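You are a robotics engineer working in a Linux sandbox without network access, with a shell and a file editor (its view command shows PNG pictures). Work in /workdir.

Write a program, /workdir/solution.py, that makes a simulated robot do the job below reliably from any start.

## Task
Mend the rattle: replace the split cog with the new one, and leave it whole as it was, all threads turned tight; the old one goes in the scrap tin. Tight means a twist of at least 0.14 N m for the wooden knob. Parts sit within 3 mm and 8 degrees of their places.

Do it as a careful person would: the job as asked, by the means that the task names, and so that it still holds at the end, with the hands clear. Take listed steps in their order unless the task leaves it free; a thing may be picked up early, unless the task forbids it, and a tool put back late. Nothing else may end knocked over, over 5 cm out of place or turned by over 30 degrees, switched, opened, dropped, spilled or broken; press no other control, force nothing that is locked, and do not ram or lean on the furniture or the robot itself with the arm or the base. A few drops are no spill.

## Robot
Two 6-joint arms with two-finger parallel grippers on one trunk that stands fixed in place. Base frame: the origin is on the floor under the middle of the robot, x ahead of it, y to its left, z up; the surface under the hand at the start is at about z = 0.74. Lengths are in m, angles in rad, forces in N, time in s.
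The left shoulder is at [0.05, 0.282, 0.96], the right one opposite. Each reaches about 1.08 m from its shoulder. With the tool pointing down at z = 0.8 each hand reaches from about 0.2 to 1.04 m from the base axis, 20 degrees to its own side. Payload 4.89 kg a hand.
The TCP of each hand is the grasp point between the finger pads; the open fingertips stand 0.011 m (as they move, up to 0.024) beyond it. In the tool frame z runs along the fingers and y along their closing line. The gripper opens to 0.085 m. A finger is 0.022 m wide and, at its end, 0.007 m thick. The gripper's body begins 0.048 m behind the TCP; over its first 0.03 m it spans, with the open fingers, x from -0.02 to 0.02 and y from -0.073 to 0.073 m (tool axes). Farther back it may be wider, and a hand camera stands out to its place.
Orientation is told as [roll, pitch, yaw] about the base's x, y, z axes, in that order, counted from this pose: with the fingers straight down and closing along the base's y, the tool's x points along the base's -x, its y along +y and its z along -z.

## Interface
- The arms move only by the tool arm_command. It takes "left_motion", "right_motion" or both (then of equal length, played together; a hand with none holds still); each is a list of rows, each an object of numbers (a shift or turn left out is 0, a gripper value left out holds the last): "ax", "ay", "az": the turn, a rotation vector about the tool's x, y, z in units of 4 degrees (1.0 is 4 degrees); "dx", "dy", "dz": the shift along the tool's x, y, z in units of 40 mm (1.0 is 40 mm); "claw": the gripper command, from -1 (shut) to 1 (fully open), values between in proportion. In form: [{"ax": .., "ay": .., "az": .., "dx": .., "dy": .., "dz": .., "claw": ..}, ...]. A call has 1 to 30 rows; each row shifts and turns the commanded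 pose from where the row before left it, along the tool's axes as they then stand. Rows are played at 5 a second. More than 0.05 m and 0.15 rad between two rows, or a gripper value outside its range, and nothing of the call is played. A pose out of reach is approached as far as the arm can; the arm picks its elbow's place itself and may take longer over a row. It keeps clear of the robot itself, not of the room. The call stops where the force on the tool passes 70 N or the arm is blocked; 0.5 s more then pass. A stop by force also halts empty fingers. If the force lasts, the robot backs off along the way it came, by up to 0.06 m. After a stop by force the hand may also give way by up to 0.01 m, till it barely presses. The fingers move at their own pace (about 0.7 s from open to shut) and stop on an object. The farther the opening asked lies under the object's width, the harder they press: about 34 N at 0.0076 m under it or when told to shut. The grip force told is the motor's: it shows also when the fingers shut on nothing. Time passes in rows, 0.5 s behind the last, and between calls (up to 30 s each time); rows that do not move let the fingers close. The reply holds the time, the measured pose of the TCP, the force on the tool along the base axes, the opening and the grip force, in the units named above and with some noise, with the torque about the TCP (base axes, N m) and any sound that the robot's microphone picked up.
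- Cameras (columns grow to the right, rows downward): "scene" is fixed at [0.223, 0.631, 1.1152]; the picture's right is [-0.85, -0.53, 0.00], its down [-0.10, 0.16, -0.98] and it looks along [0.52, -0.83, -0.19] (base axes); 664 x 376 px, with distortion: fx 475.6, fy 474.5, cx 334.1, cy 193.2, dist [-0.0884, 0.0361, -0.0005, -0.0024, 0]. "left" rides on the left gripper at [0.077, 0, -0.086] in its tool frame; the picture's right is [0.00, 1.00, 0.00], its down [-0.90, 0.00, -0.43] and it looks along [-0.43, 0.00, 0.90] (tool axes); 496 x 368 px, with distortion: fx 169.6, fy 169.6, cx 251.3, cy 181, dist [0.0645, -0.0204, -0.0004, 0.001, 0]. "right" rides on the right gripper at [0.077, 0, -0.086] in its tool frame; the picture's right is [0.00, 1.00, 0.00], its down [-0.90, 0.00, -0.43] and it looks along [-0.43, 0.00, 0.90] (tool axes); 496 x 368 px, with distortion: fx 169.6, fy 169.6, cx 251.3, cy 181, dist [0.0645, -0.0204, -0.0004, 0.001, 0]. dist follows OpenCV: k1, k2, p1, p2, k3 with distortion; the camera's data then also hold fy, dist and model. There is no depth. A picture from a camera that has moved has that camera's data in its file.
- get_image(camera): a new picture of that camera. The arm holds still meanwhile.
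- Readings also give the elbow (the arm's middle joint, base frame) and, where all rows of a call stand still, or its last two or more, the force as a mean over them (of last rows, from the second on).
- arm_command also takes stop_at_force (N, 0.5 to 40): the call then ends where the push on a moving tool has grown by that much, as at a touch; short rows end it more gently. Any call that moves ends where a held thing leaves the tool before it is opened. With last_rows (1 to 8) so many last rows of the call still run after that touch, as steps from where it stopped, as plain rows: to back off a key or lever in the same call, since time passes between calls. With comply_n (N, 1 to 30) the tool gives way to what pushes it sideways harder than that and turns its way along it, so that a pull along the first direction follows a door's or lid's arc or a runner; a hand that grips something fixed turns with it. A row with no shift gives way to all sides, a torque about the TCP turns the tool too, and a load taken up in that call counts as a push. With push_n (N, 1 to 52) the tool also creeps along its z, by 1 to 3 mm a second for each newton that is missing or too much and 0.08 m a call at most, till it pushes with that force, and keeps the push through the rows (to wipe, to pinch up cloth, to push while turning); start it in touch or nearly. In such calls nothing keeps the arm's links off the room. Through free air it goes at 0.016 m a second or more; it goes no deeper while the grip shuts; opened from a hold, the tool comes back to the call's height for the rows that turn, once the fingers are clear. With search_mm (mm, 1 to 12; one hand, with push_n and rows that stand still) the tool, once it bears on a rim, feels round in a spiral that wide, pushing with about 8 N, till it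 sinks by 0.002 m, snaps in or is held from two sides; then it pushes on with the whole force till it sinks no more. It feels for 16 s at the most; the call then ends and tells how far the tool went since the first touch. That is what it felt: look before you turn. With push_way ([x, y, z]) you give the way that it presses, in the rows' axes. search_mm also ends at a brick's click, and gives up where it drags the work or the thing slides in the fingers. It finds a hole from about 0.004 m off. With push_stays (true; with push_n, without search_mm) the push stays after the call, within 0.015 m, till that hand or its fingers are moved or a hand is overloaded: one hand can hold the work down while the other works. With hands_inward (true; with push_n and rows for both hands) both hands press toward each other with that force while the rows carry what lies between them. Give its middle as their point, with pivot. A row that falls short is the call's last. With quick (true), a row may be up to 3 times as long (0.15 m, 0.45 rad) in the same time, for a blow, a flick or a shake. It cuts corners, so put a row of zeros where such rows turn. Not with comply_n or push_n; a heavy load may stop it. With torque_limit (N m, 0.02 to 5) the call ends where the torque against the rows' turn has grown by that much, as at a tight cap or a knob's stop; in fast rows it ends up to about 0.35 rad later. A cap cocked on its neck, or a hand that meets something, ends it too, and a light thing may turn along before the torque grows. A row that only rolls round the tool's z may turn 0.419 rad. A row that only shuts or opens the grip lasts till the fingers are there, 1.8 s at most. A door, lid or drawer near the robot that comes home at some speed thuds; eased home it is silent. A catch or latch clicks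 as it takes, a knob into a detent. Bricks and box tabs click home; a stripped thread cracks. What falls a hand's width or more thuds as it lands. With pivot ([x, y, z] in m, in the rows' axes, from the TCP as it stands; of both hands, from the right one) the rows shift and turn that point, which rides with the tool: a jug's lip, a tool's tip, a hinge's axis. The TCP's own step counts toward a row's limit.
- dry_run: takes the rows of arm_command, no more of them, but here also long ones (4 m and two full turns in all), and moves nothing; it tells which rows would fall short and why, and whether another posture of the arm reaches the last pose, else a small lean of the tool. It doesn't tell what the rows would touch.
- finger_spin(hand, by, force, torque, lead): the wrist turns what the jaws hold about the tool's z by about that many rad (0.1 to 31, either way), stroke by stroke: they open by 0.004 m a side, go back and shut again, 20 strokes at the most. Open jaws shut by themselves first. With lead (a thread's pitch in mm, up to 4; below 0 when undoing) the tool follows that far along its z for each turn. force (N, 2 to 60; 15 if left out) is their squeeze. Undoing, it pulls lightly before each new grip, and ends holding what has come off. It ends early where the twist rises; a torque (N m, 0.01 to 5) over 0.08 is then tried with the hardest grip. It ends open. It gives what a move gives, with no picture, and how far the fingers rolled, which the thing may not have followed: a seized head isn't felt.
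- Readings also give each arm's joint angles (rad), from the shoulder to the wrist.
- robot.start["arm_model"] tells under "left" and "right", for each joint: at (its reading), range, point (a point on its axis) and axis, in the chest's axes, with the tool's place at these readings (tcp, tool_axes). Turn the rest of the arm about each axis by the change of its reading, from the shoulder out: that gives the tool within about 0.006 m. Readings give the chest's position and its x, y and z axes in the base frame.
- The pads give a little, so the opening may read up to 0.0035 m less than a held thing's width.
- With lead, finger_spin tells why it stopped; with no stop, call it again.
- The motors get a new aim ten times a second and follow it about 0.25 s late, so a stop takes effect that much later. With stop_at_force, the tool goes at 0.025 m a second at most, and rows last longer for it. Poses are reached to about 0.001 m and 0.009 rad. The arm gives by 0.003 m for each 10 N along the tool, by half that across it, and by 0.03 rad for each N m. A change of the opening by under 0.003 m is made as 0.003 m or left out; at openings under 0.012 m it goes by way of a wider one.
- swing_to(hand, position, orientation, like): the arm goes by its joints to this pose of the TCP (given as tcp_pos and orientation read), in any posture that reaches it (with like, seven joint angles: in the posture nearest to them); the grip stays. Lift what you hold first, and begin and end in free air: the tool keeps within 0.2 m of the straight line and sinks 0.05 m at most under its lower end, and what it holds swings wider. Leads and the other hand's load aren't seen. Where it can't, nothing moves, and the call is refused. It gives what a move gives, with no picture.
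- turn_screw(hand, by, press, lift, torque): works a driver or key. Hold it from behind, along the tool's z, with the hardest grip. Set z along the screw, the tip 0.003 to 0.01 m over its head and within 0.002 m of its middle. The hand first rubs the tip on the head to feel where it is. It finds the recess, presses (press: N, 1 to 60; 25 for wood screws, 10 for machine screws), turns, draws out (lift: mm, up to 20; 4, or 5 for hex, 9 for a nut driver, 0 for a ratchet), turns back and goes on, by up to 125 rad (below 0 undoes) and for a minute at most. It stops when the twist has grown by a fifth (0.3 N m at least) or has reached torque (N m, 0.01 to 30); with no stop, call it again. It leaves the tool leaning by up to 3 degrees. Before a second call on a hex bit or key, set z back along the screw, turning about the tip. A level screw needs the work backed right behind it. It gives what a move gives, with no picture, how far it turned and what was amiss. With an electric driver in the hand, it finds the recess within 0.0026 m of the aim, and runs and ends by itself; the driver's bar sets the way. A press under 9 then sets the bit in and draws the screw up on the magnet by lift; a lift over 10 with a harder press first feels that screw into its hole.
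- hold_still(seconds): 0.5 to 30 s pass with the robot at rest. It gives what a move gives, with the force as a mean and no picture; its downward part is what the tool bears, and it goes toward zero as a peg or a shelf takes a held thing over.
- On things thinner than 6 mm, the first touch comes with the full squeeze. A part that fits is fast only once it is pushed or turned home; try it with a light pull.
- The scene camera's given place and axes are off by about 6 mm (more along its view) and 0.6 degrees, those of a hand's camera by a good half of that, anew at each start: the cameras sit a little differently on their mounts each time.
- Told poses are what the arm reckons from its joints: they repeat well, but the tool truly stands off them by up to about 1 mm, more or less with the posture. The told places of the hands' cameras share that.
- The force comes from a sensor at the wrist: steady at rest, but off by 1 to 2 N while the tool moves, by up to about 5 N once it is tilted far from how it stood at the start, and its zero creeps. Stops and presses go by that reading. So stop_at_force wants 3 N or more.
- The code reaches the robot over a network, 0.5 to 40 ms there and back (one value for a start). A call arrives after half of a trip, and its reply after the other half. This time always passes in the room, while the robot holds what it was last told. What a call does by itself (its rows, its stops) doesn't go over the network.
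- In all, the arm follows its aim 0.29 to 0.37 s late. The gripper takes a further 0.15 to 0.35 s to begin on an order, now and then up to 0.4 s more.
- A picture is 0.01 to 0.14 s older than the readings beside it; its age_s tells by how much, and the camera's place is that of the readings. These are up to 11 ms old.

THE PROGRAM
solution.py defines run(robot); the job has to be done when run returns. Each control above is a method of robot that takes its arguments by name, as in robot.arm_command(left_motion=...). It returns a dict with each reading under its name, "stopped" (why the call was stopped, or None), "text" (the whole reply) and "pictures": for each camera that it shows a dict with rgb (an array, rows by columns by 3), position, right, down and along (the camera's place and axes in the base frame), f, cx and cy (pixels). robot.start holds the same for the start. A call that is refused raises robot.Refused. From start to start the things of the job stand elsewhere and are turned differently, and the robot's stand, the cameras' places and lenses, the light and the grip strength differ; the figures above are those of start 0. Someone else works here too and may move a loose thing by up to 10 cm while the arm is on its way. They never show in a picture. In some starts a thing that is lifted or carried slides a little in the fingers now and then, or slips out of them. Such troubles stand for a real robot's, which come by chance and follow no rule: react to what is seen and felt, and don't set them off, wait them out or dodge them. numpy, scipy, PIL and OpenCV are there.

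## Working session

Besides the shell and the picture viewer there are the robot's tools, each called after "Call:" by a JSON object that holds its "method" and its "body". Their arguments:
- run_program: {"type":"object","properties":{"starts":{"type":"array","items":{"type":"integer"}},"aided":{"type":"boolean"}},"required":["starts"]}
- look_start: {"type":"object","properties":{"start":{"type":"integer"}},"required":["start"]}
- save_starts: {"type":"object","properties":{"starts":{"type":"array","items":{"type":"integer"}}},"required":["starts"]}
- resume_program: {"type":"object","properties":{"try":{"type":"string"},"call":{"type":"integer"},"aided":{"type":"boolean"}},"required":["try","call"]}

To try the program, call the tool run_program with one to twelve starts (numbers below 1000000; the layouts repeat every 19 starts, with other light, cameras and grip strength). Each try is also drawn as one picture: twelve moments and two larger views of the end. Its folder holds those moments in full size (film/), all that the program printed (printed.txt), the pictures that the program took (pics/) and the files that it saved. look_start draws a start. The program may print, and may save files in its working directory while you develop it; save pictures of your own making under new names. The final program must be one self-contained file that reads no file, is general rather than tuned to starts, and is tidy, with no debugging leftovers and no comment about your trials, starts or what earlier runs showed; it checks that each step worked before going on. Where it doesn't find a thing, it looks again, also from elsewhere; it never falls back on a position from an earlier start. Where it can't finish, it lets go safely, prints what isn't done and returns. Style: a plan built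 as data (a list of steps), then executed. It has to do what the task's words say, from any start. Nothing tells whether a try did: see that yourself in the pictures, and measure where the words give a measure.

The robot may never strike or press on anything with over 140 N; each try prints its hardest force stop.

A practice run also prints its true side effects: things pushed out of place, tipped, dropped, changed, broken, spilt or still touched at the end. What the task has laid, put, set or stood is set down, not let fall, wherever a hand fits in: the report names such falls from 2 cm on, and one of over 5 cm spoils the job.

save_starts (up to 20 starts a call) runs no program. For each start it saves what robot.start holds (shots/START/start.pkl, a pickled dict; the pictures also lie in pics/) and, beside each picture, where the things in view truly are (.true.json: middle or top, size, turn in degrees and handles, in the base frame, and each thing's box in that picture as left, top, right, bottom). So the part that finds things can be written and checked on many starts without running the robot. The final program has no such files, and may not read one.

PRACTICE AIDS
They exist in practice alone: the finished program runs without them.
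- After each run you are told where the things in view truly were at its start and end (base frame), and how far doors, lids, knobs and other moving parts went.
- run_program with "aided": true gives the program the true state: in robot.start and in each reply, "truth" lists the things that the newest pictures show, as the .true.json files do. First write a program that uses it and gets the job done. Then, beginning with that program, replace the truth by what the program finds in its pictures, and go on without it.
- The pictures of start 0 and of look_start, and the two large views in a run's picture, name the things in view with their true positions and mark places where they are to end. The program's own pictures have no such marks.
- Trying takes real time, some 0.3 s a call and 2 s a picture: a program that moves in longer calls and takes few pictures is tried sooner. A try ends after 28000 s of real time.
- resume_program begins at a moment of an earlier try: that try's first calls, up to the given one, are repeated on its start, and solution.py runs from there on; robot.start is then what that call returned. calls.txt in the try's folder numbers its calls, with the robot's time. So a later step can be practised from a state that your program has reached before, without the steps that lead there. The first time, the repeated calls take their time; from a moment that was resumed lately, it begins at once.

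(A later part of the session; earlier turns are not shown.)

View /workdir/dev/a.png

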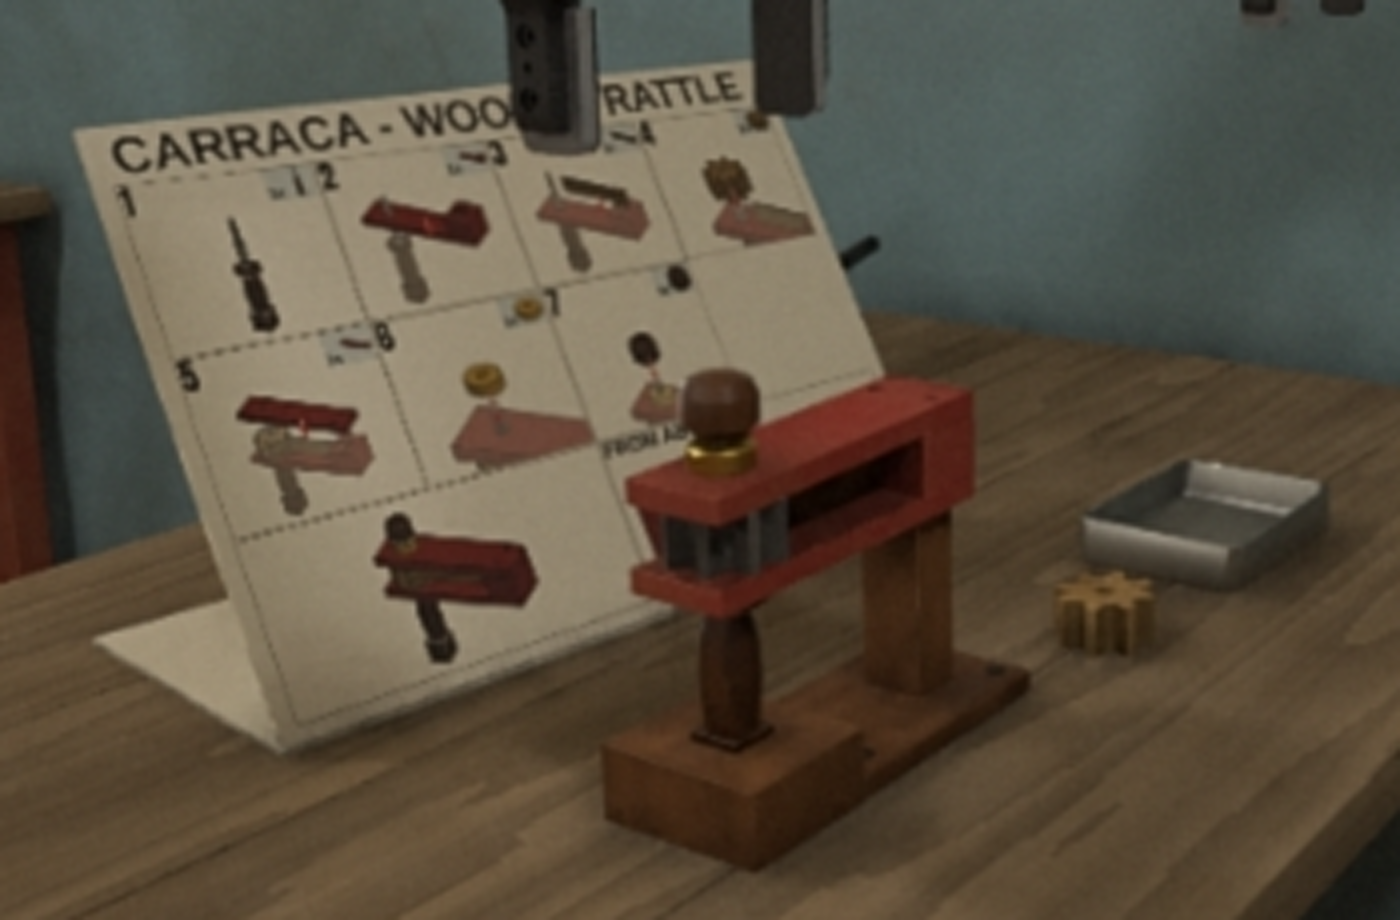

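View /workdir/dev/b.png

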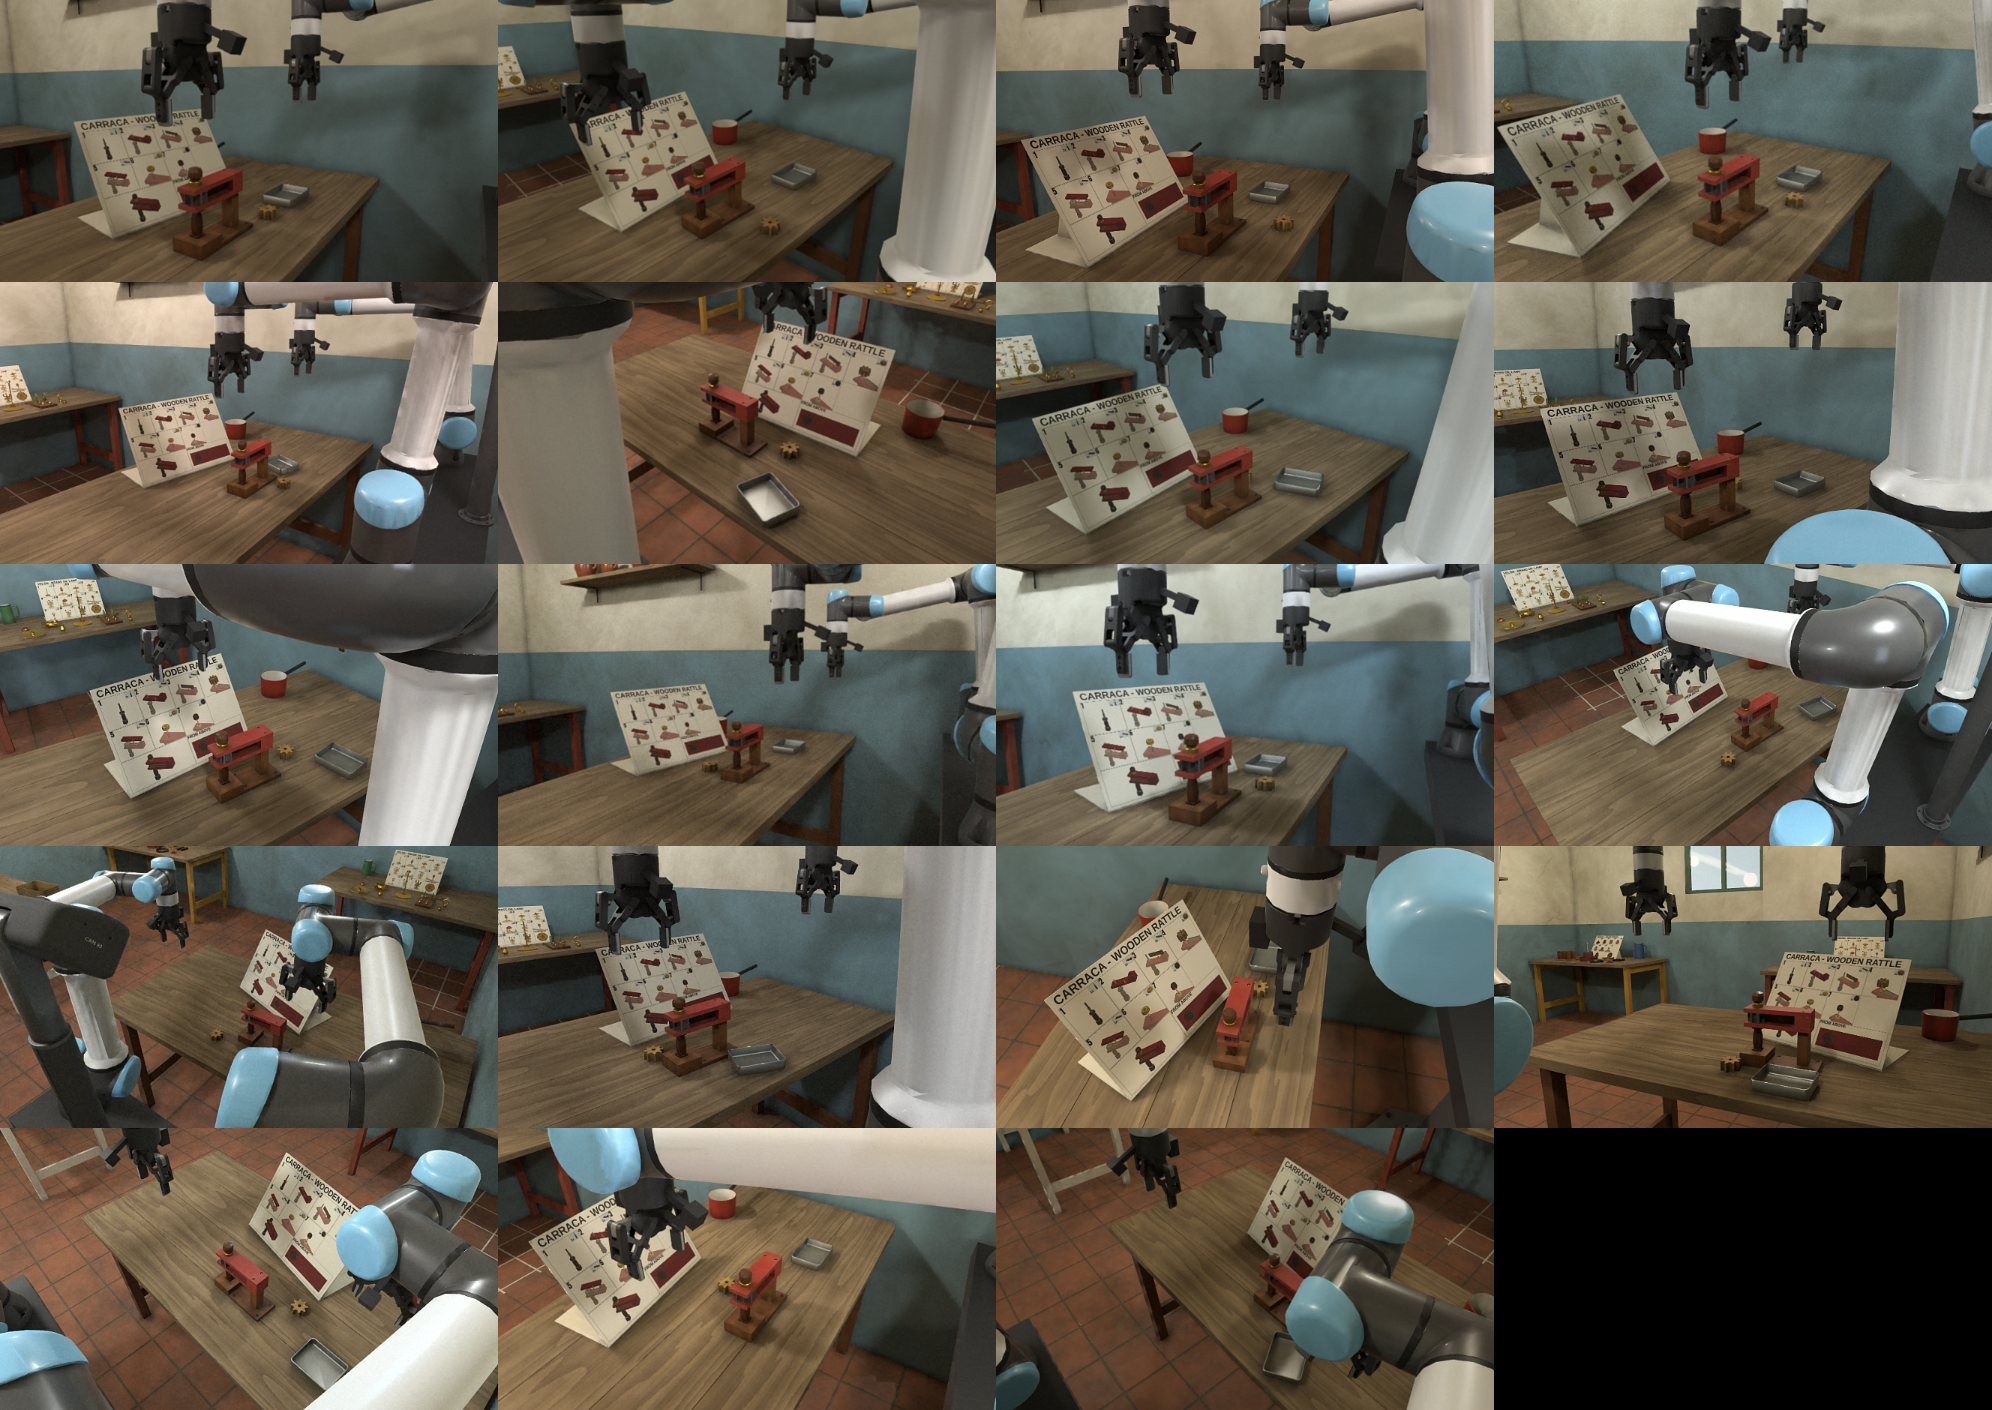

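```bash
cd /workdir; cat > dev/lib0.py <<'E'
import numpy as np, cv2, pickle, time
from scipy.spatial.transform import Rotation as Rot
R0=np.diag([-1.,1.,-1.])
def ori(r): return Rot.from_euler('xyz',r).as_matrix()@R0
def down(yaw,pitch=0,roll=0): return ori([roll,pitch,yaw])
class Arm:
    def __init__(s,robot,side):
        s.r=robot; s.side=side; s.upd(robot.start)
    def upd(s,rep):
        s.rep=rep
        if s.side+'_tcp_pos' in rep:
            s.p=np.array(rep[s.side+'_tcp_pos']); s.R=ori(rep[s.side+'_orientation'])
            s.F=np.array(rep[s.side+'_contact_force']); s.M=np.array(rep[s.side+'_moment']); s.open=rep[s.side+'_opening']; s.gf=rep[s.side+'_gripper_force']
        return rep
    def show(s,tag):
        rep=s.rep
        print(f"{tag}: t={rep.get('t')} p={s.p} o={rep[s.side+'_orientation']} F={s.F} M={s.M} open={s.open} gf={s.gf} stop={rep['stopped']}")
        ex=[l for l in rep['text'].split('\n') if not l.startswith(('left_','right_','chest','t:'))]
        if ex: print('    ',ex)
    def rows(s,p,R,step=0.04,astep=0.14,claw=None):
        p=np.array(p,float); rv=Rot.from_matrix(s.R.T@R).as_rotvec()
        n=max(1,int(np.ceil(np.linalg.norm(p-s.p)/step)),int(np.ceil(np.linalg.norm(rv)/astep)))
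        out=[];Rc=s.R
        for i in range(n):
            d=Rc.T@(p-s.p)/n/0.04; a=np.degrees(rv/n)/4
            row=dict(dx=d[0],dy=d[1],dz=d[2],ax=a[0],ay=a[1],az=a[2])
            if claw is not None: row['claw']=claw
            out.append({k:float(v) for k,v in row.items()}); Rc=Rc@Rot.from_rotvec(rv/n).as_matrix()
        return out
    def cmd(s,rows,**k):
        return s.upd(s.r.arm_command(**{s.side+'_motion':rows},**k))
    def move(s,p,R=None,step=0.04,claw=None,tag='move',**k):
        if R is None: R=s.R
        rows=s.rows(p,R,step,claw=claw)
        for i in range(0,len(rows),30):
            rep=s.cmd(rows[i:i+30],**k)
            if rep['stopped']: break
        s.show(tag+' '+str(np.round(p,4)))
        return rep
    def grip(s,w):
        c=float(np.clip(w/0.085*2-1,-1,1))
        s.cmd([{'claw':c}]); s.show('grip %.3f'%w)
    def pic(s,cam=None):
        rep=s.r.get_image(camera=cam or s.side)
        return rep['pictures'][cam or s.side]
def truth(rep):
    return {t['name']:t for t in rep.get('truth',[]) if 'centre' in t}
E
cat dev/lib0.py > solution.py; cat >> solution.py <<'E'
def run(robot):
    print(type(robot.start.get('truth')), robot.start.get('truth'))
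    L=Arm(robot,'left')
    T=truth(robot.start); k=np.array(T['wooden knob']['centre'])
    L.move([k[0],k[1],1.0],down(0)); print(L.rep.keys(), L.rep['pictures'].keys())
    L.pic()
    L.move([k[0],k[1],0.955],down(0)); L.pic()
    L.move([k[0],k[1]-0.06,0.955],down(0)); L.pic()
    L.move([k[0],k[1],0.955],down(-np.pi/2)); L.pic()
    L.move([k[0],k[1],0.955],down(0)); 
    L.move([k[0],k[1],0.955],down(np.pi/2)); L.pic()
    L.move([k[0],k[1],1.0],down(0)); 
    c=np.array(T['cog']['centre'])
    L.move([c[0]-0.1,c[1]+0.1,1.0],down(0)); 
    L.move([k[0]-0.1,k[1]+0.1,1.0],down(0)); 
    L.move([k[0],k[1],0.96],down(0)); 
    L.move([k[0],k[1],0.917],down(0),step=0.01); L.pic()
    L.upd(robot.finger_spin(hand='left',by=-12.0,force=30,lead=-2)); L.show('spin')
    L.pic(); L.pic('scene')
E
```

```text
(no output)
```

Call:
{"method": "run_program", "body": {"starts": [1], "aided": true}}

```text
start 1: the program ran to its end; ended at 89 s after 20 calls; force stops 0; side effects: none; picture: runs/002_start1/film.png
truly, at the start (base frame, m): rattle frame middle [0.65, 0.089, 0.864], turned -90.0 degrees; rattle tongue middle [0.65, 0.068, 0.863], turned -90.0 degrees; cog middle [0.512, 0.034, 0.753], turned 63.0 degrees; top cheek middle [0.65, 0.089, 0.884], turned -90.0 degrees; brass collar middle [0.65, 0.145, 0.893], turned -90.0 degrees; wooden knob middle [0.65, 0.145, 0.914], turned -90.0 degrees; split cog middle [0.65, 0.145, 0.864], turned -90.0 degrees; scrap tin top [0.63, -0.24, 0.744], turned -90.0 degrees; scrap tin middle [0.63, -0.24, 0.754], turned -90.0 degrees; rattle handle middle [0.65, 0.145, 0.831], turned -90.0 degrees
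truly, at the end (base frame, m): rattle frame middle [0.65, 0.089, 0.864], turned -90.0 degrees; rattle tongue middle [0.65, 0.068, 0.863], turned -90.0 degrees; cog middle [0.512, 0.034, 0.753], turned 63.0 degrees; top cheek middle [0.65, 0.089, 0.884], turned -90.0 degrees; brass collar middle [0.65, 0.145, 0.893], turned -90.0 degrees; wooden knob middle [0.65, 0.145, 0.917], turned -129.0 degrees; split cog middle [0.65, 0.145, 0.864], turned -90.0 degrees; scrap tin top [0.63, -0.24, 0.744], turned -90.0 degrees; rattle handle middle [0.65, 0.145, 0.831], turned -88.0 degrees; leaflet middle [0.909, 0.108, 0.873], turned -81.0 degrees; scrap tin middle [0.63, -0.24, 0.754], turned -90.0 degrees
the tool's z of", 'chest position', 'chest axes', 'truth', 'pictures']) dict_keys([])
move [0.65  0.145 0.955]: t=3.1 p=[0.6505 0.1456 0.9551] o=[-0.005, -0.005, 0.0] F=[0.  0.2 0.1] M=[-0.01 -0.02  0.01] open=0.0853 gf=0.0 stop=None
     ["left joints allow a turn about the tool's z of: [3.142, -2.793]"]
move [0.65  0.085 0.955]: t=4.2 p=[0.6496 0.0851 0.9545] o=[0.004, 0.0, 0.002] F=[ 0.   0.3 -0.1] M=[-0.08  0.01 -0.01] open=0.0853 gf=0.2 stop=None
     ["left joints allow a turn about the tool's z of: [3.316, -2.618]"]
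move [0.65  0.145 0.955]: t=7.3 p=[0.6505 0.1448 0.9549] o=[0.002, -0.004, -1.571] F=[ 0.   0.2 -0.2] M=[-0.03 -0.02 -0.02] open=0.0853 gf=0.0 stop=None
     ["left joints allow a turn about the tool's z of: [1.571, -4.363]"]
move [0.65  0.145 0.955]: t=10.4 p=[0.6508 0.1449 0.9548] o=[-0.002, 0.002, -0.002] F=[-0.1  0.1 -0.2] M=[ 0.   -0.02  0.  ] open=0.0853 gf=0.0 stop=None
     ["left joints allow a turn about the tool's z of: [3.142, -2.793]"]
move [0.65  0.145 0.955]: t=13.4 p=[0.6493 0.1454 0.9551] o=[-0.002, 0.0, 1.573] F=[0.3 0.2 0.1] M=[-0.03  0.04 -0.02] open=0.0853 gf=0.0 stop=None
     ["left joints allow a turn about the tool's z of: [4.712, -1.222]"]
move [0.65  0.145 1.   ]: t=16.5 p=[0.6504 0.144  0.9991] o=[0.002, 0.0, -0.002] F=[ 0.   0.3 -0.3] M=[ 0.    0.02 -0.01] open=0.0853 gf=0.1 stop=None
     ["left joints allow a turn about the tool's z of: [3.142, -2.793]"]
move [0.412 0.134 1.   ]: t=18.4 p=[0.4117 0.1345 1.0002] o=[0.003, -0.004, -0.002] F=[ 0.3  0.3 -0.1] M=[-0.04  0.05  0.  ] open=0.0853 gf=0.0 stop=None
     ["left joints allow a turn about the tool's z of: [3.316, -2.618]"]
move [0.55  0.245 1.   ]: t=20.0 p=[0.5496 0.2454 0.9992] o=[-0.003, 0.007, 0.005] F=[-0.1  0.4  0. ] M=[-0.03 -0.05 -0.02] open=0.0853 gf=0.2 stop=None
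     ["left joints allow a turn about the tool's z of: [3.142, -2.967]"]
move [0.65  0.145 0.96 ]: t=21.5 p=[0.6499 0.1443 0.9601] o=[0.005, 0.0, 0.0] F=[-0.2  0.1 -0.3] M=[-0.01 -0.01  0.  ] open=0.0853 gf=0.1 stop=None
     ["left joints allow a turn about the tool's z of: [3.142, -2.793]"]
move [0.65  0.145 0.917]: t=23.1 p=[0.6497 0.1453 0.9175] o=[0.002, -0.004, 0.0] F=[0.3 0.5 0.2] M=[-0.04  0.02  0.  ] open=0.0853 gf=0.0 stop=None
     ["left joints allow a turn about the tool's z of: [3.142, -2.793]"]
spin: t=89.3 p=[0.6496 0.1461 0.9205] o=[-0.016, 0.0, 2.445] F=[ 0.3  0.2 -0.2] M=[-0.01  0.05  0.  ] open=0.0476 gf=0.1 stop=None
     ['fingers rolled: -11.886', 'strokes: 6']
```

```bash
cd /workdir; ls runs/002_start1 runs/002_start1/pics; cat runs/002_start1/calls.txt; head -c 1500 runs/002_start1/printed.txt; cat > dev/mont.py <<'E'
import sys,cv2,numpy as np
# mont.py out cols scale x0 y0 x1 y1 files...
out=sys.argv[1];cols=int(sys.argv[2]);s=float(sys.argv[3]);x0,y0,x1,y1=map(int,sys.argv[4:8])
ims=[]
for f in sys.argv[8:]:
    im=cv2.imread(f)[y0:y1,x0:x1]
    im=cv2.resize(im,None,fx=s,fy=s,interpolation=cv2.INTER_CUBIC if s>1 else cv2.INTER_AREA)
    cv2.putText(im,'/'.join(f.split('/')[-3:]).replace('pics/','')[:-4],(3,12),0,0.4,(0,255,255),1)
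    ims.append(im)
h=max(i.shape[0] for i in ims);w=max(i.shape[1] for i in ims)
ims=[np.pad(i,((0,h-i.shape[0]),(0,w-i.shape[1]),(0,0))) for i in ims]
while len(ims)%cols: ims.append(ims[0]*0)
cv2.imwrite(out,np.vstack([np.hstack(ims[i:i+cols]) for i in range(0,len(ims),cols)]))
E
python3 dev/mont.py dev/a.png 3 1.3 0 0 496 368 $(ls runs/002_start1/pics/*left.png | head -7 | tail -6)
```

```text
runs/002_start1:
calls.txt
film
film.png
pics
printed.txt
solution.py

runs/002_start1/pics:
000_left.json
000_left.png
000_right.json
000_right.png
000_scene.json
000_scene.png
002_left.json
002_left.png
004_left.json
004_left.png
006_left.json
006_left.png
009_left.json
009_left.png
013_left.json
013_left.png
020_left.json
020_left.png
023_left.json
023_left.png
024_scene.json
024_scene.png
1 2.1 s arm_command
2 2.1 s get_image
3 3.1 s arm_command
4 3.1 s get_image
5 4.2 s arm_command
6 4.2 s get_image
7 7.3 s arm_command
8 7.3 s get_image
9 10.4 s arm_command
10 13.4 s arm_command
11 13.4 s get_image
12 16.5 s arm_command
13 18.4 s arm_command
14 20.0 s arm_command
15 21.5 s arm_command
16 23.1 s arm_command
17 23.1 s get_image
18 89.3 s finger_spin
19 89.3 s get_image
20 89.3 s get_image
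<class 'list'> [{'name': 'rattle frame', 'centre': [0.65, 0.089, 0.864], 'size': [0.172, 0.048, 0.048], 'yaw': -90.0, 'tilt': 0, 'foot_top_z': [0.84, 0.888]}, {'name': 'rattle tongue', 'centre': [0.65, 0.068, 0.863], 'size': [0.11, 0.012, 0.025], 'yaw': -90.0, 'tilt': 0, 'foot_top_z': [0.851, 0.876]}, {'name': 'cog', 'centre': [0.512, 0.034, 0.753], 'size': [0.05, 0.05, 0.026], 'yaw': 63.0, 'tilt': 0, 'foot_top_z': [0.74, 0.766]}, {'name': 'top cheek', 'centre': [0.65, 0.089, 0.884], 'size': [0.172, 0.048, 0.011], 'yaw': -90.0, 'tilt': 1, 'foot_top_z': [0.877, 0.891]}, {'name': 'brass collar', 'centre': [0.65, 0.145, 0.893], 'size': [0.028, 0.028, 0.01], 'yaw': -90.0, 'tilt': 1, 'foot_top_z': [0.888, 0.899]}, {'name': 'wooden knob', 'centre': [0.65, 0.145, 0.914], 'size': [0.032, 0.032, 0.027], 'yaw': -90.0, 'tilt': 0, 'foot_top_z': [0.901, 0.928]}, {'name': 'split cog', 'centre': [0.65, 0.145, 0.864], 'size': [0.05, 0.05, 0.026], 'yaw': -90.0, 'tilt': 0, 'foot_top_z': [0.851, 0.877]}, {'name': 'scrap tin', 'top': [0.63, -0.24, 0.744], 'size': [0.12, 0.09], 'yaw': -90.0}, {'name': 'scrap tin', 'centre': [0.63, -0.24, 0.754], 'size': [0.13, 0.1, 0.028], 'yaw': -90.0, 'tilt': 0, 'foot_top_z': [0.74, 0.768]}, {'name': 'rattle handle', 'centre': [0.65, 0.145, 0.831], 'size': [0.034, 0.033, 0.163], 'yaw': -90.0, 'tilt': 0, 'foot_top_z': [0.75, 0.913]}]
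move [0.65  0.145 1.   ]: t=2.1 p=[0.6496 0.144  0.9995] o=[0.003, 0.003, 0.0] F=[ 0.2  0.2 -0.2] M=[-0.03  0.04 -0.01] open=0.085
```

View /workdir/dev/a.png

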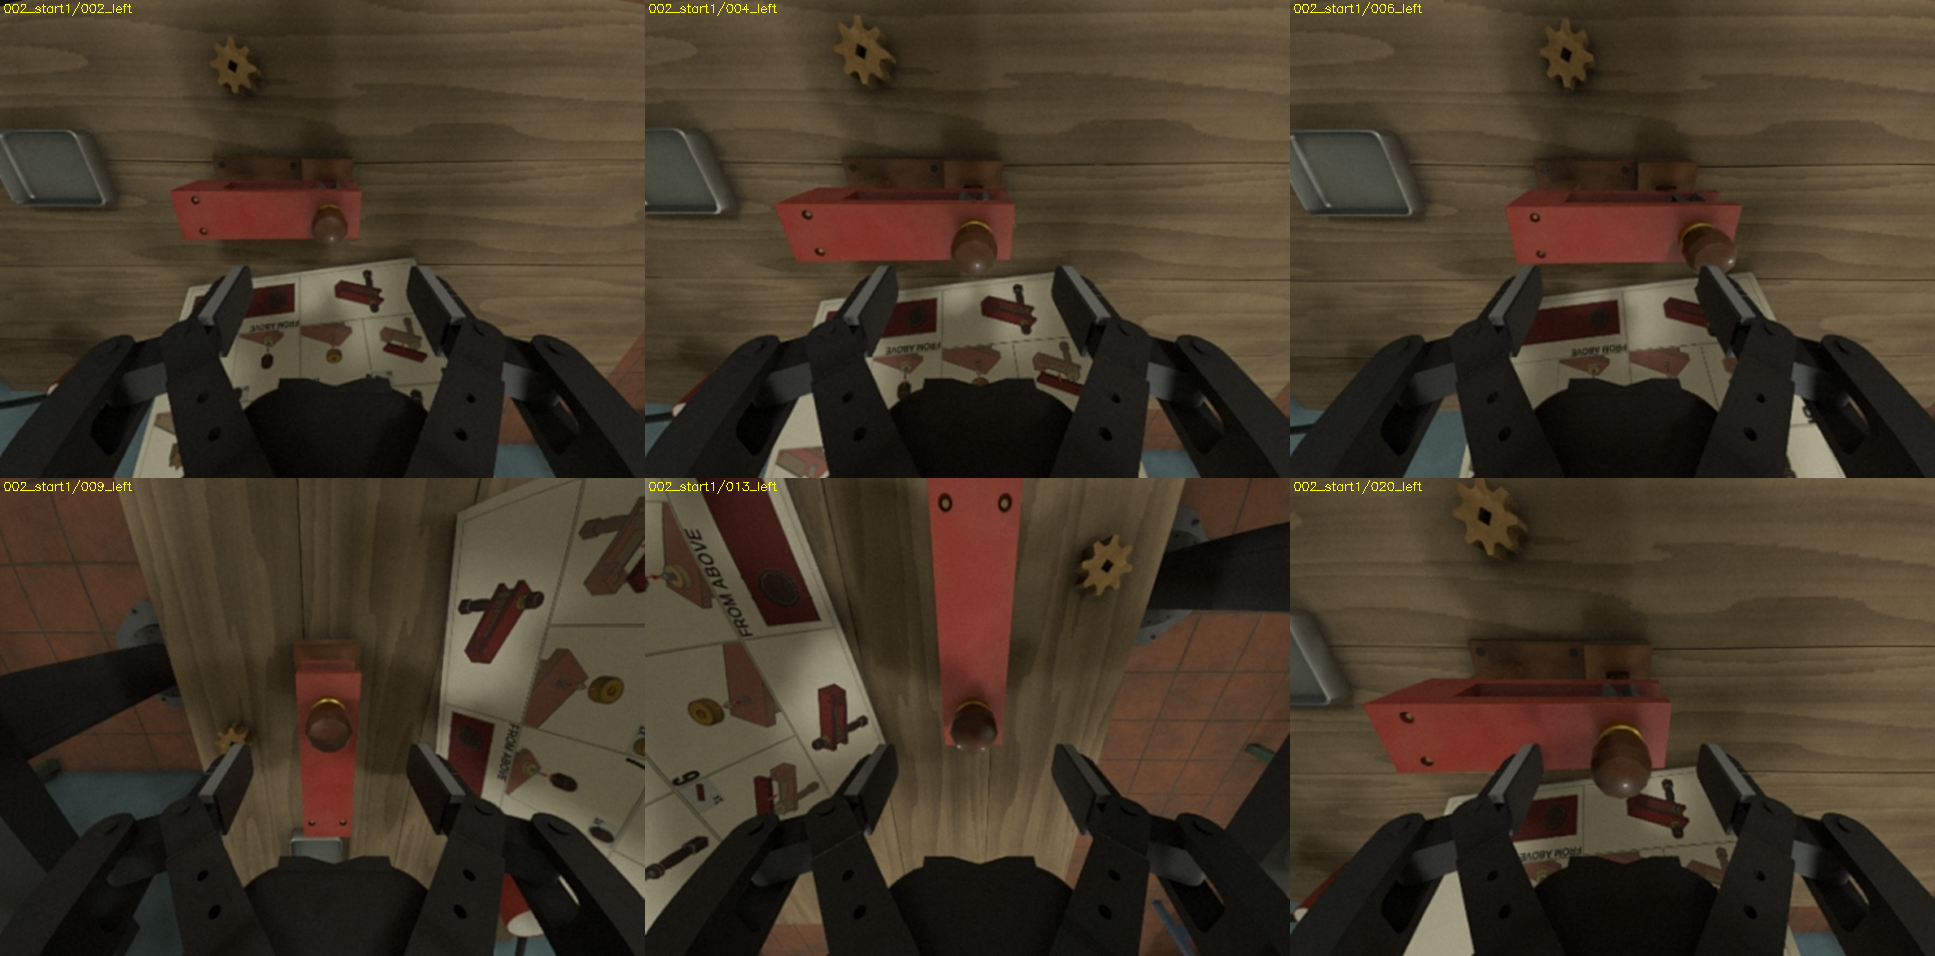

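```bash
cd /workdir; sed -i "s/if not l.startswith(('left_','right_','chest','t:'))/if not l.startswith(('left_','right_','chest','t:','left joints','right joints'))/" dev/lib0.py
cat >> dev/lib0.py <<'E'
def tp(rep,*names):
    T=truth(rep)
    for n in names:
        if n in T: print('   TRUTH',n,T[n]['centre'],T[n]['yaw'],T[n]['tilt'],T[n]['foot_top_z'])
E
cat dev/lib0.py > solution.py; cat >> solution.py <<'E'
def run(robot):
    L=Arm(robot,'left')
    k=np.array([0.65,0.145,0.914])
    for i in range(3):
        L.upd(robot.finger_spin(hand='left',by=-14.0,force=30,lead=-1.5)); L.show('spin')
        tp(robot.get_image(camera='left'),'wooden knob')
        if L.open<0.034: break
    L.move(L.p+[0,0,0.03],step=0.01); 
    L.move([0.65,0.145,0.98],down(0)); L.pic()
    L.move([0.55,0.30,0.98],down(0));
    L.move([0.55,0.30,0.775],down(0));
    L.move([0.55,0.30,0.745],down(0),step=0.004,stop_at_force=4);
    tp(robot.get_image(camera='left'),'wooden knob')
    L.grip(0.06); 
    L.move([0.55,0.30,0.80],down(0));tp(robot.get_image(camera='left'),'wooden knob')
    L.move([0.55,0.30,0.98],down(0));
    L.move([0.65,0.145,0.98],down(0));
    L.move([0.65,0.145,0.93],down(0)); L.pic()
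    L.move([0.65,0.145,0.904],down(0),step=0.005,stop_at_force=4); L.pic()
    L.grip(0.0); L.pic()
    L.move([0.65,0.145,0.95],down(0),step=0.005); tp(robot.get_image(camera='left'),'brass collar')
E
```

```text
(no output)
```

Call:
{"method": "resume_program", "body": {"try": "runs/002_start1", "call": 18, "aided": true}}

```text
start 1: the program ran to its end; ended at 269 s after 26 calls; force stops 0; side effects: rattle collar is still touched; picture: runs/003_start1/film.png
truly, at the start (base frame, m): rattle frame middle [0.65, 0.089, 0.864], turned -90.0 degrees; rattle tongue middle [0.65, 0.068, 0.863], turned -90.0 degrees; cog middle [0.512, 0.034, 0.753], turned 63.0 degrees; top cheek middle [0.65, 0.089, 0.884], turned -90.0 degrees; brass collar middle [0.65, 0.145, 0.893], turned -90.0 degrees; wooden knob middle [0.65, 0.145, 0.914], turned -90.0 degrees; split cog middle [0.65, 0.145, 0.864], turned -90.0 degrees; scrap tin top [0.63, -0.24, 0.744], turned -90.0 degrees; scrap tin middle [0.63, -0.24, 0.754], turned -90.0 degrees; rattle handle middle [0.65, 0.145, 0.831], turned -90.0 degrees
truly, at the end (base frame, m): rattle frame middle [0.649, 0.089, 0.864], turned -91.0 degrees; rattle tongue middle [0.648, 0.068, 0.863], turned -91.0 degrees; cog middle [0.512, 0.034, 0.753], turned 63.0 degrees; top cheek middle [0.649, 0.089, 0.884], turned -91.0 degrees; brass collar middle [0.649, 0.144, 0.927], turned -91.0 degrees; wooden knob middle [0.551, 0.3, 0.753], turned -88.0 degrees; split cog middle [0.65, 0.145, 0.864], turned -90.0 degrees; scrap tin top [0.63, -0.24, 0.744], turned -90.0 degrees; rattle handle middle [0.65, 0.145, 0.831], turned -89.0 degrees; leaflet middle [0.909, 0.108, 0.873], turned -81.0 degrees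; scrap tin middle [0.63, -0.24, 0.754], turned -90.0 degrees
 [0.55 0.3  0.98]: t=249.9 p=[0.5505 0.2998 0.9793] o=[-0.004, -0.003, -0.004] F=[ 0.   0.  -0.2] M=[ 0.01 -0.01  0.  ] open=0.0316 gf=33.8 stop=None
move [0.55  0.3   0.775]: t=252.0 p=[0.5496 0.301  0.7756] o=[0.002, 0.0, 0.002] F=[-0.2  0.  -0.1] M=[-0.01 -0.02  0.  ] open=0.0316 gf=33.9 stop=None
move [0.55  0.3   0.745]: t=253.6 p=[0.5499 0.3006 0.7629] o=[0.003, 0.003, 0.005] F=[0.  0.1 1. ] M=[-0.05 -0.01 -0.02] open=0.0316 gf=33.1 stop=stopped in row 6 (left hand): the force on the tool changed by as much as was asked; the commanded pose now lies on the row's line, as far along as the tool got
     ["stopped in row 6 (left hand): the force on the tool changed by as much as was asked; the commanded pose now lies on the row's line, as far along as the tool got"]
   TRUTH wooden knob [0.551, 0.3, 0.757] -89.0 1 [0.744, 0.771]
grip 0.060: t=255.1 p=[0.5499 0.3006 0.7629] o=[0.004, 0.004, -0.003] F=[-0.1  0.4 -0.1] M=[-0.08  0.   -0.01] open=0.0604 gf=0.1 stop=None
move [0.55 0.3  0.8 ]: t=256.0 p=[0.549  0.2998 0.8   ] o=[-0.003, -0.003, 0.005] F=[-0.3  0.3 -0.7] M=[-0.05 -0.04 -0.02] open=0.0604 gf=0.0 stop=None
   TRUTH wooden knob [0.551, 0.3, 0.753] -88.0 0 [0.74, 0.767]
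move [0.55 0.3  0.98]: t=257.6 p=[0.5501 0.2999 0.98  ] o=[-0.002, 0.002, -0.005] F=[-0.1  0.  -0.5] M=[-0.01 -0.01  0.  ] open=0.0604 gf=0.0 stop=None
move [0.65  0.145 0.98 ]: t=260.2 p=[0.6507 0.1462 0.9798] o=[0.004, -0.005, 0.005] F=[-0.1  0.1 -0.4] M=[-0.03 -0.02 -0.01] open=0.0604 gf=0.0 stop=None
move [0.65  0.145 0.93 ]: t=261.3 p=[0.6495 0.145  0.931 ] o=[-0.004, 0.002, -0.003] F=[ 0.1  0.2 -0.1] M=[-0.01  0.02 -0.01] open=0.0604 gf=0.0 stop=None
move [0.65  0.145 0.904]: t=263.3 p=[0.6501 0.1448 0.9067] o=[-0.005, 0.002, -0.003] F=[0.2 0.5 0.4] M=[-0.09  0.01  0.  ] open=0.0604 gf=0.2 stop=stopped in row 6 (left hand): the force on the tool changed by as much as was asked; the commanded pose now lies on the row's line, as far along as the tool got
     ["stopped in row 6 (left hand): the force on the tool changed by as much as was asked; the commanded pose now lies on the row's line, as far along as the tool got"]
grip 0.000: t=265.6 p=[0.6509 0.1447 0.9115] o=[-0.002, 0.002, 0.004] F=[-1.8  1.1 10.3] M=[-0.2   0.07 -0.03] open=0.0281 gf=33.7 stop=None
move [0.65  0.145 0.95 ]: t=268.8 p=[0.6496 0.1441 0.9447] o=[0.002, 0.003, -0.003] F=[-0.1  0.3 -0.9] M=[-0.04  0.   -0.02] open=0.0281 gf=33.8 stop=None
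   TRUTH brass collar [0.649, 0.144, 0.927] -91.0 0 [0.922, 0.932]
```

```bash
cd /workdir; head -c 2500 runs/003_start1/printed.txt; ls runs/003_start1/pics/*.png; python3 dev/mont.py dev/a.png 3 2.2 130 100 370 300 $(ls runs/003_start1/pics/*left.png | tail -9)
```

```text
spin: t=156.9 p=[0.6484 0.1446 0.9234] o=[-0.009, -0.003, 2.442] F=[ 0.6  0.  -0.6] M=[-0.01  0.09 -0.01] open=0.0476 gf=0.1 stop=None
     ['fingers rolled: -12.566', 'strokes: 5']
   TRUTH wooden knob [0.65, 0.145, 0.919] -129.0 0 [0.906, 0.933]
spin: t=223.2 p=[0.6491 0.1459 0.9266] o=[0.014, -0.004, 2.433] F=[-0.1  0.   0.1] M=[-0.01 -0.02 -0.02] open=0.0476 gf=0.1 stop=None
     ['fingers rolled: -12.566', 'strokes: 5']
   TRUTH wooden knob [0.65, 0.145, 0.922] -129.0 0 [0.908, 0.935]
spin: t=242.5 p=[0.6496 0.1455 0.9323] o=[0.019, -0.005, 2.435] F=[ 0.  -0.1 -0.8] M=[ 0.    0.01 -0.03] open=0.0316 gf=33.9 stop=it has come off its thread and is still held
     ['fingers rolled: -3.142', 'strokes: 2', 'stopped: it has come off its thread and is still held']
   TRUTH wooden knob [0.649, 0.145, 0.927] 50.0 2 [0.913, 0.941]
move [0.6496 0.1455 0.9623]: t=244.0 p=[0.6495 0.1455 0.9627] o=[0.019, -0.005, 2.435] F=[ 0.   0.3 -0.5] M=[-0.06  0.   -0.03] open=0.0316 gf=33.6 stop=None
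move [0.65  0.145 0.98 ]: t=248.3 p=[0.6502 0.146  0.9807] o=[0.002, 0.0, 0.004] F=[-0.3  0.1 -0.8] M=[ 0.02 -0.04 -0.01] open=0.0316 gf=34.1 stop=None
move [0.55 0.3  0.98]: t=249.9 p=[0.5505 0.2998 0.9793] o=[-0.004, -0.003, -0.004] F=[ 0.   0.  -0.2] M=[ 0.01 -0.01  0.  ] open=0.0316 gf=33.8 stop=None
move [0.55  0.3   0.775]: t=252.0 p=[0.5496 0.301  0.7756] o=[0.002, 0.0, 0.002] F=[-0.2  0.  -0.1] M=[-0.01 -0.02  0.  ] open=0.0316 gf=33.9 stop=None
move [0.55  0.3   0.745]: t=253.6 p=[0.5499 0.3006 0.7629] o=[0.003, 0.003, 0.005] F=[0.  0.1 1. ] M=[-0.05 -0.01 -0.02] open=0.0316 gf=33.1 stop=stopped in row 6 (left hand): the force on the tool changed by as much as was asked; the commanded pose now lies on the row's line, as far along as the tool got
     ["stopped in row 6 (left hand): the force on the tool changed by as much as was asked; the commanded pose now lies on the row's line, as far along as the tool got"]
   TRUTH wooden knob [0.551, 0.3, 0.757] -89.0 1 [0.744, 0.771]
grip 0.060: t=255.1 p=[0.5499 0.3006 0.7629] o=[0.004, 0.004, -0.003] F=[-0.1  0.4 -0.1] M=[-0.08  0.   -0.01] open=0.0604 gf=0.1 stop=None
move [0.55 0.3  0.8 ]: t=256.0 p=[0.549  0.2998 0.8   ] o=[-0.003, -0.003, 0.005] F=[-0.3  0.3 -0.7] M=[-0.05 -0.04 -0.02] open=0.0604 gf=0.0 stop=None
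   TRUTH wooden knob [0.551, 0.3, 0.753] -88.0 0 [0.74, 0.767]
move [0.55 0.3  0.98]: t=257.6 p=[0.5501 0.2999 0.98  ] o=[-0.002, 0.002, -0.005] F=[-0.1  0.  -0.5] M=[-0.01 -0.01  0.  ] open=0.0604 gf=0.0 stop=Nonruns/003_start1/pics/026_left.png
runs/003_start1/pics/029_left.png
runs/003_start1/pics/032_left.png
runs/003_start1/pics/035_left.png
runs/003_start1/pics/039_left.png
runs/003_start1/pics/043_left.png
runs/003_start1/pics/047_left.png
runs/003_start1/pics/049_left.png
runs/003_start1/pics/051_left.png
runs/003_start1/pics/053_left.png
```

View /workdir/dev/a.png

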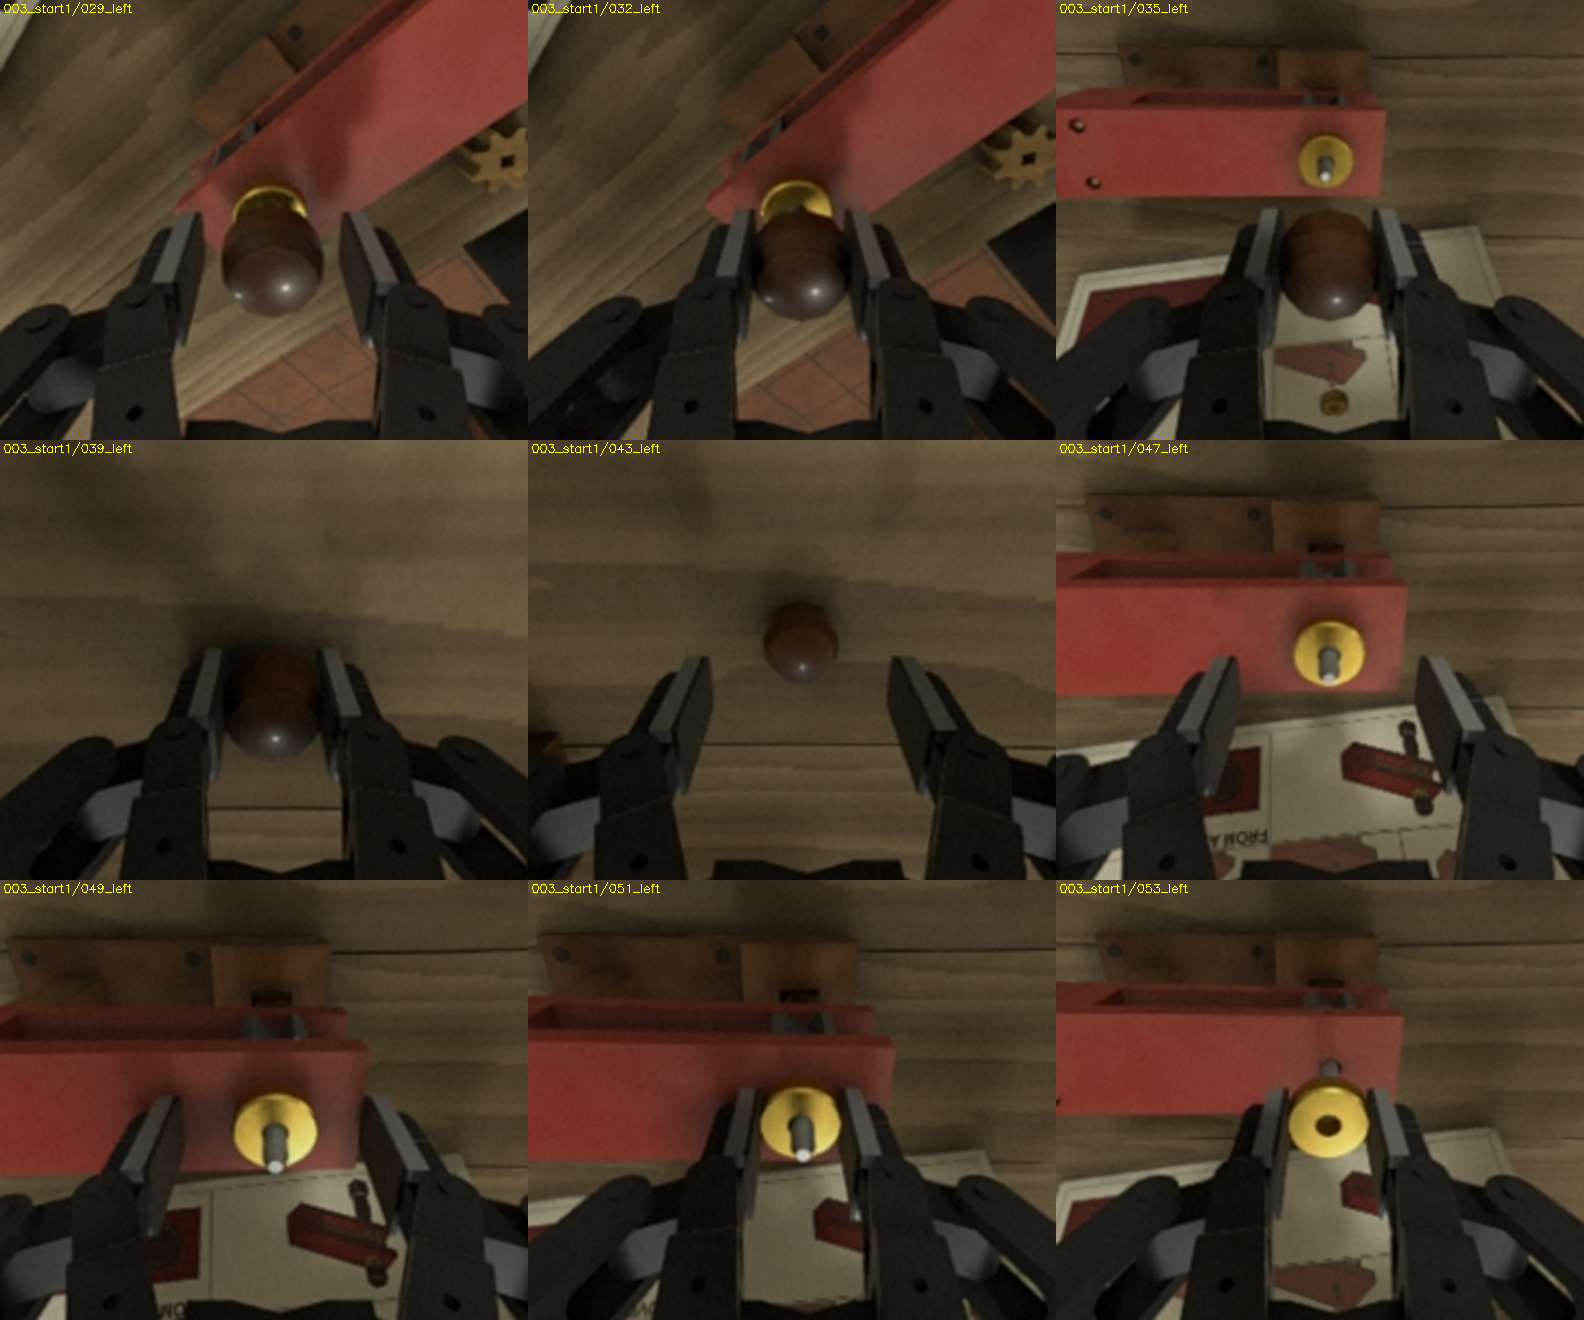

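```bash
cd /workdir; cat dev/lib0.py > solution.py; cat >> solution.py <<'E'
def run(robot):
    L=Arm(robot,'left')
    L.move([0.65,0.145,0.98],down(0));
    L.move([0.62,0.30,0.98],down(0));
    L.move([0.62,0.30,0.775],down(0));
    L.move([0.62,0.30,0.745],down(0),step=0.004,stop_at_force=4);
    L.grip(0.05); 
    L.move([0.62,0.30,0.80],down(0));tp(robot.get_image(camera='left'),'brass collar')
    L.move([0.62,0.30,0.98],down(0));
    L.move([0.65,0.089,0.98],down(-np.pi/2),claw=0.6);
    L.move([0.649,0.089,0.93],down(-np.pi/2)); L.pic()
    L.move([0.649,0.089,0.901],down(-np.pi/2),step=0.005,stop_at_force=4); L.pic()
    L.grip(0.0); L.pic()
    for z in (0.905,0.91,0.92,0.95):
        L.move([0.649,0.089,z],down(-np.pi/2),step=0.002); tp(robot.get_image(camera='left'),'top cheek','rattle frame','rattle handle')
    L.move([0.649,0.089,1.0],down(-np.pi/2));
    L.move([0.55,0.42,1.0],down(0));
    L.move([0.55,0.42,0.78],down(0));
    L.move([0.55,0.42,0.745],down(0),step=0.004,stop_at_force=4);
    L.grip(0.07); 
    L.move([0.55,0.42,0.83],down(0));tp(robot.get_image(camera='left'),'top cheek')
    L.move([0.55,0.42,0.98],down(0),claw=1);
    L.move([0.65,0.145,0.98],down(0));
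    L.move([0.65,0.145,0.92],down(0)); L.pic()
    L.move([0.72,0.145,0.91],down(0)); L.pic()
    L.move([0.72,0.05,0.91],down(0)); L.pic()
    L.move([0.65,0.145,0.93],down(0)); 
    L.move([0.65,0.145,0.92],down(-np.pi/2)); L.pic()
    L.move([0.65,0.075,0.92],down(-np.pi/2)); L.pic()
    L.move([0.65,0.145,0.93],down(0)); 
    L.move([0.65,0.145,0.92],down(np.pi/2)); L.pic()
    L.move([0.65,0.21,0.90],down(np.pi/2)); L.pic()
    L.pic('scene')
E
```

```text
(no output)
```

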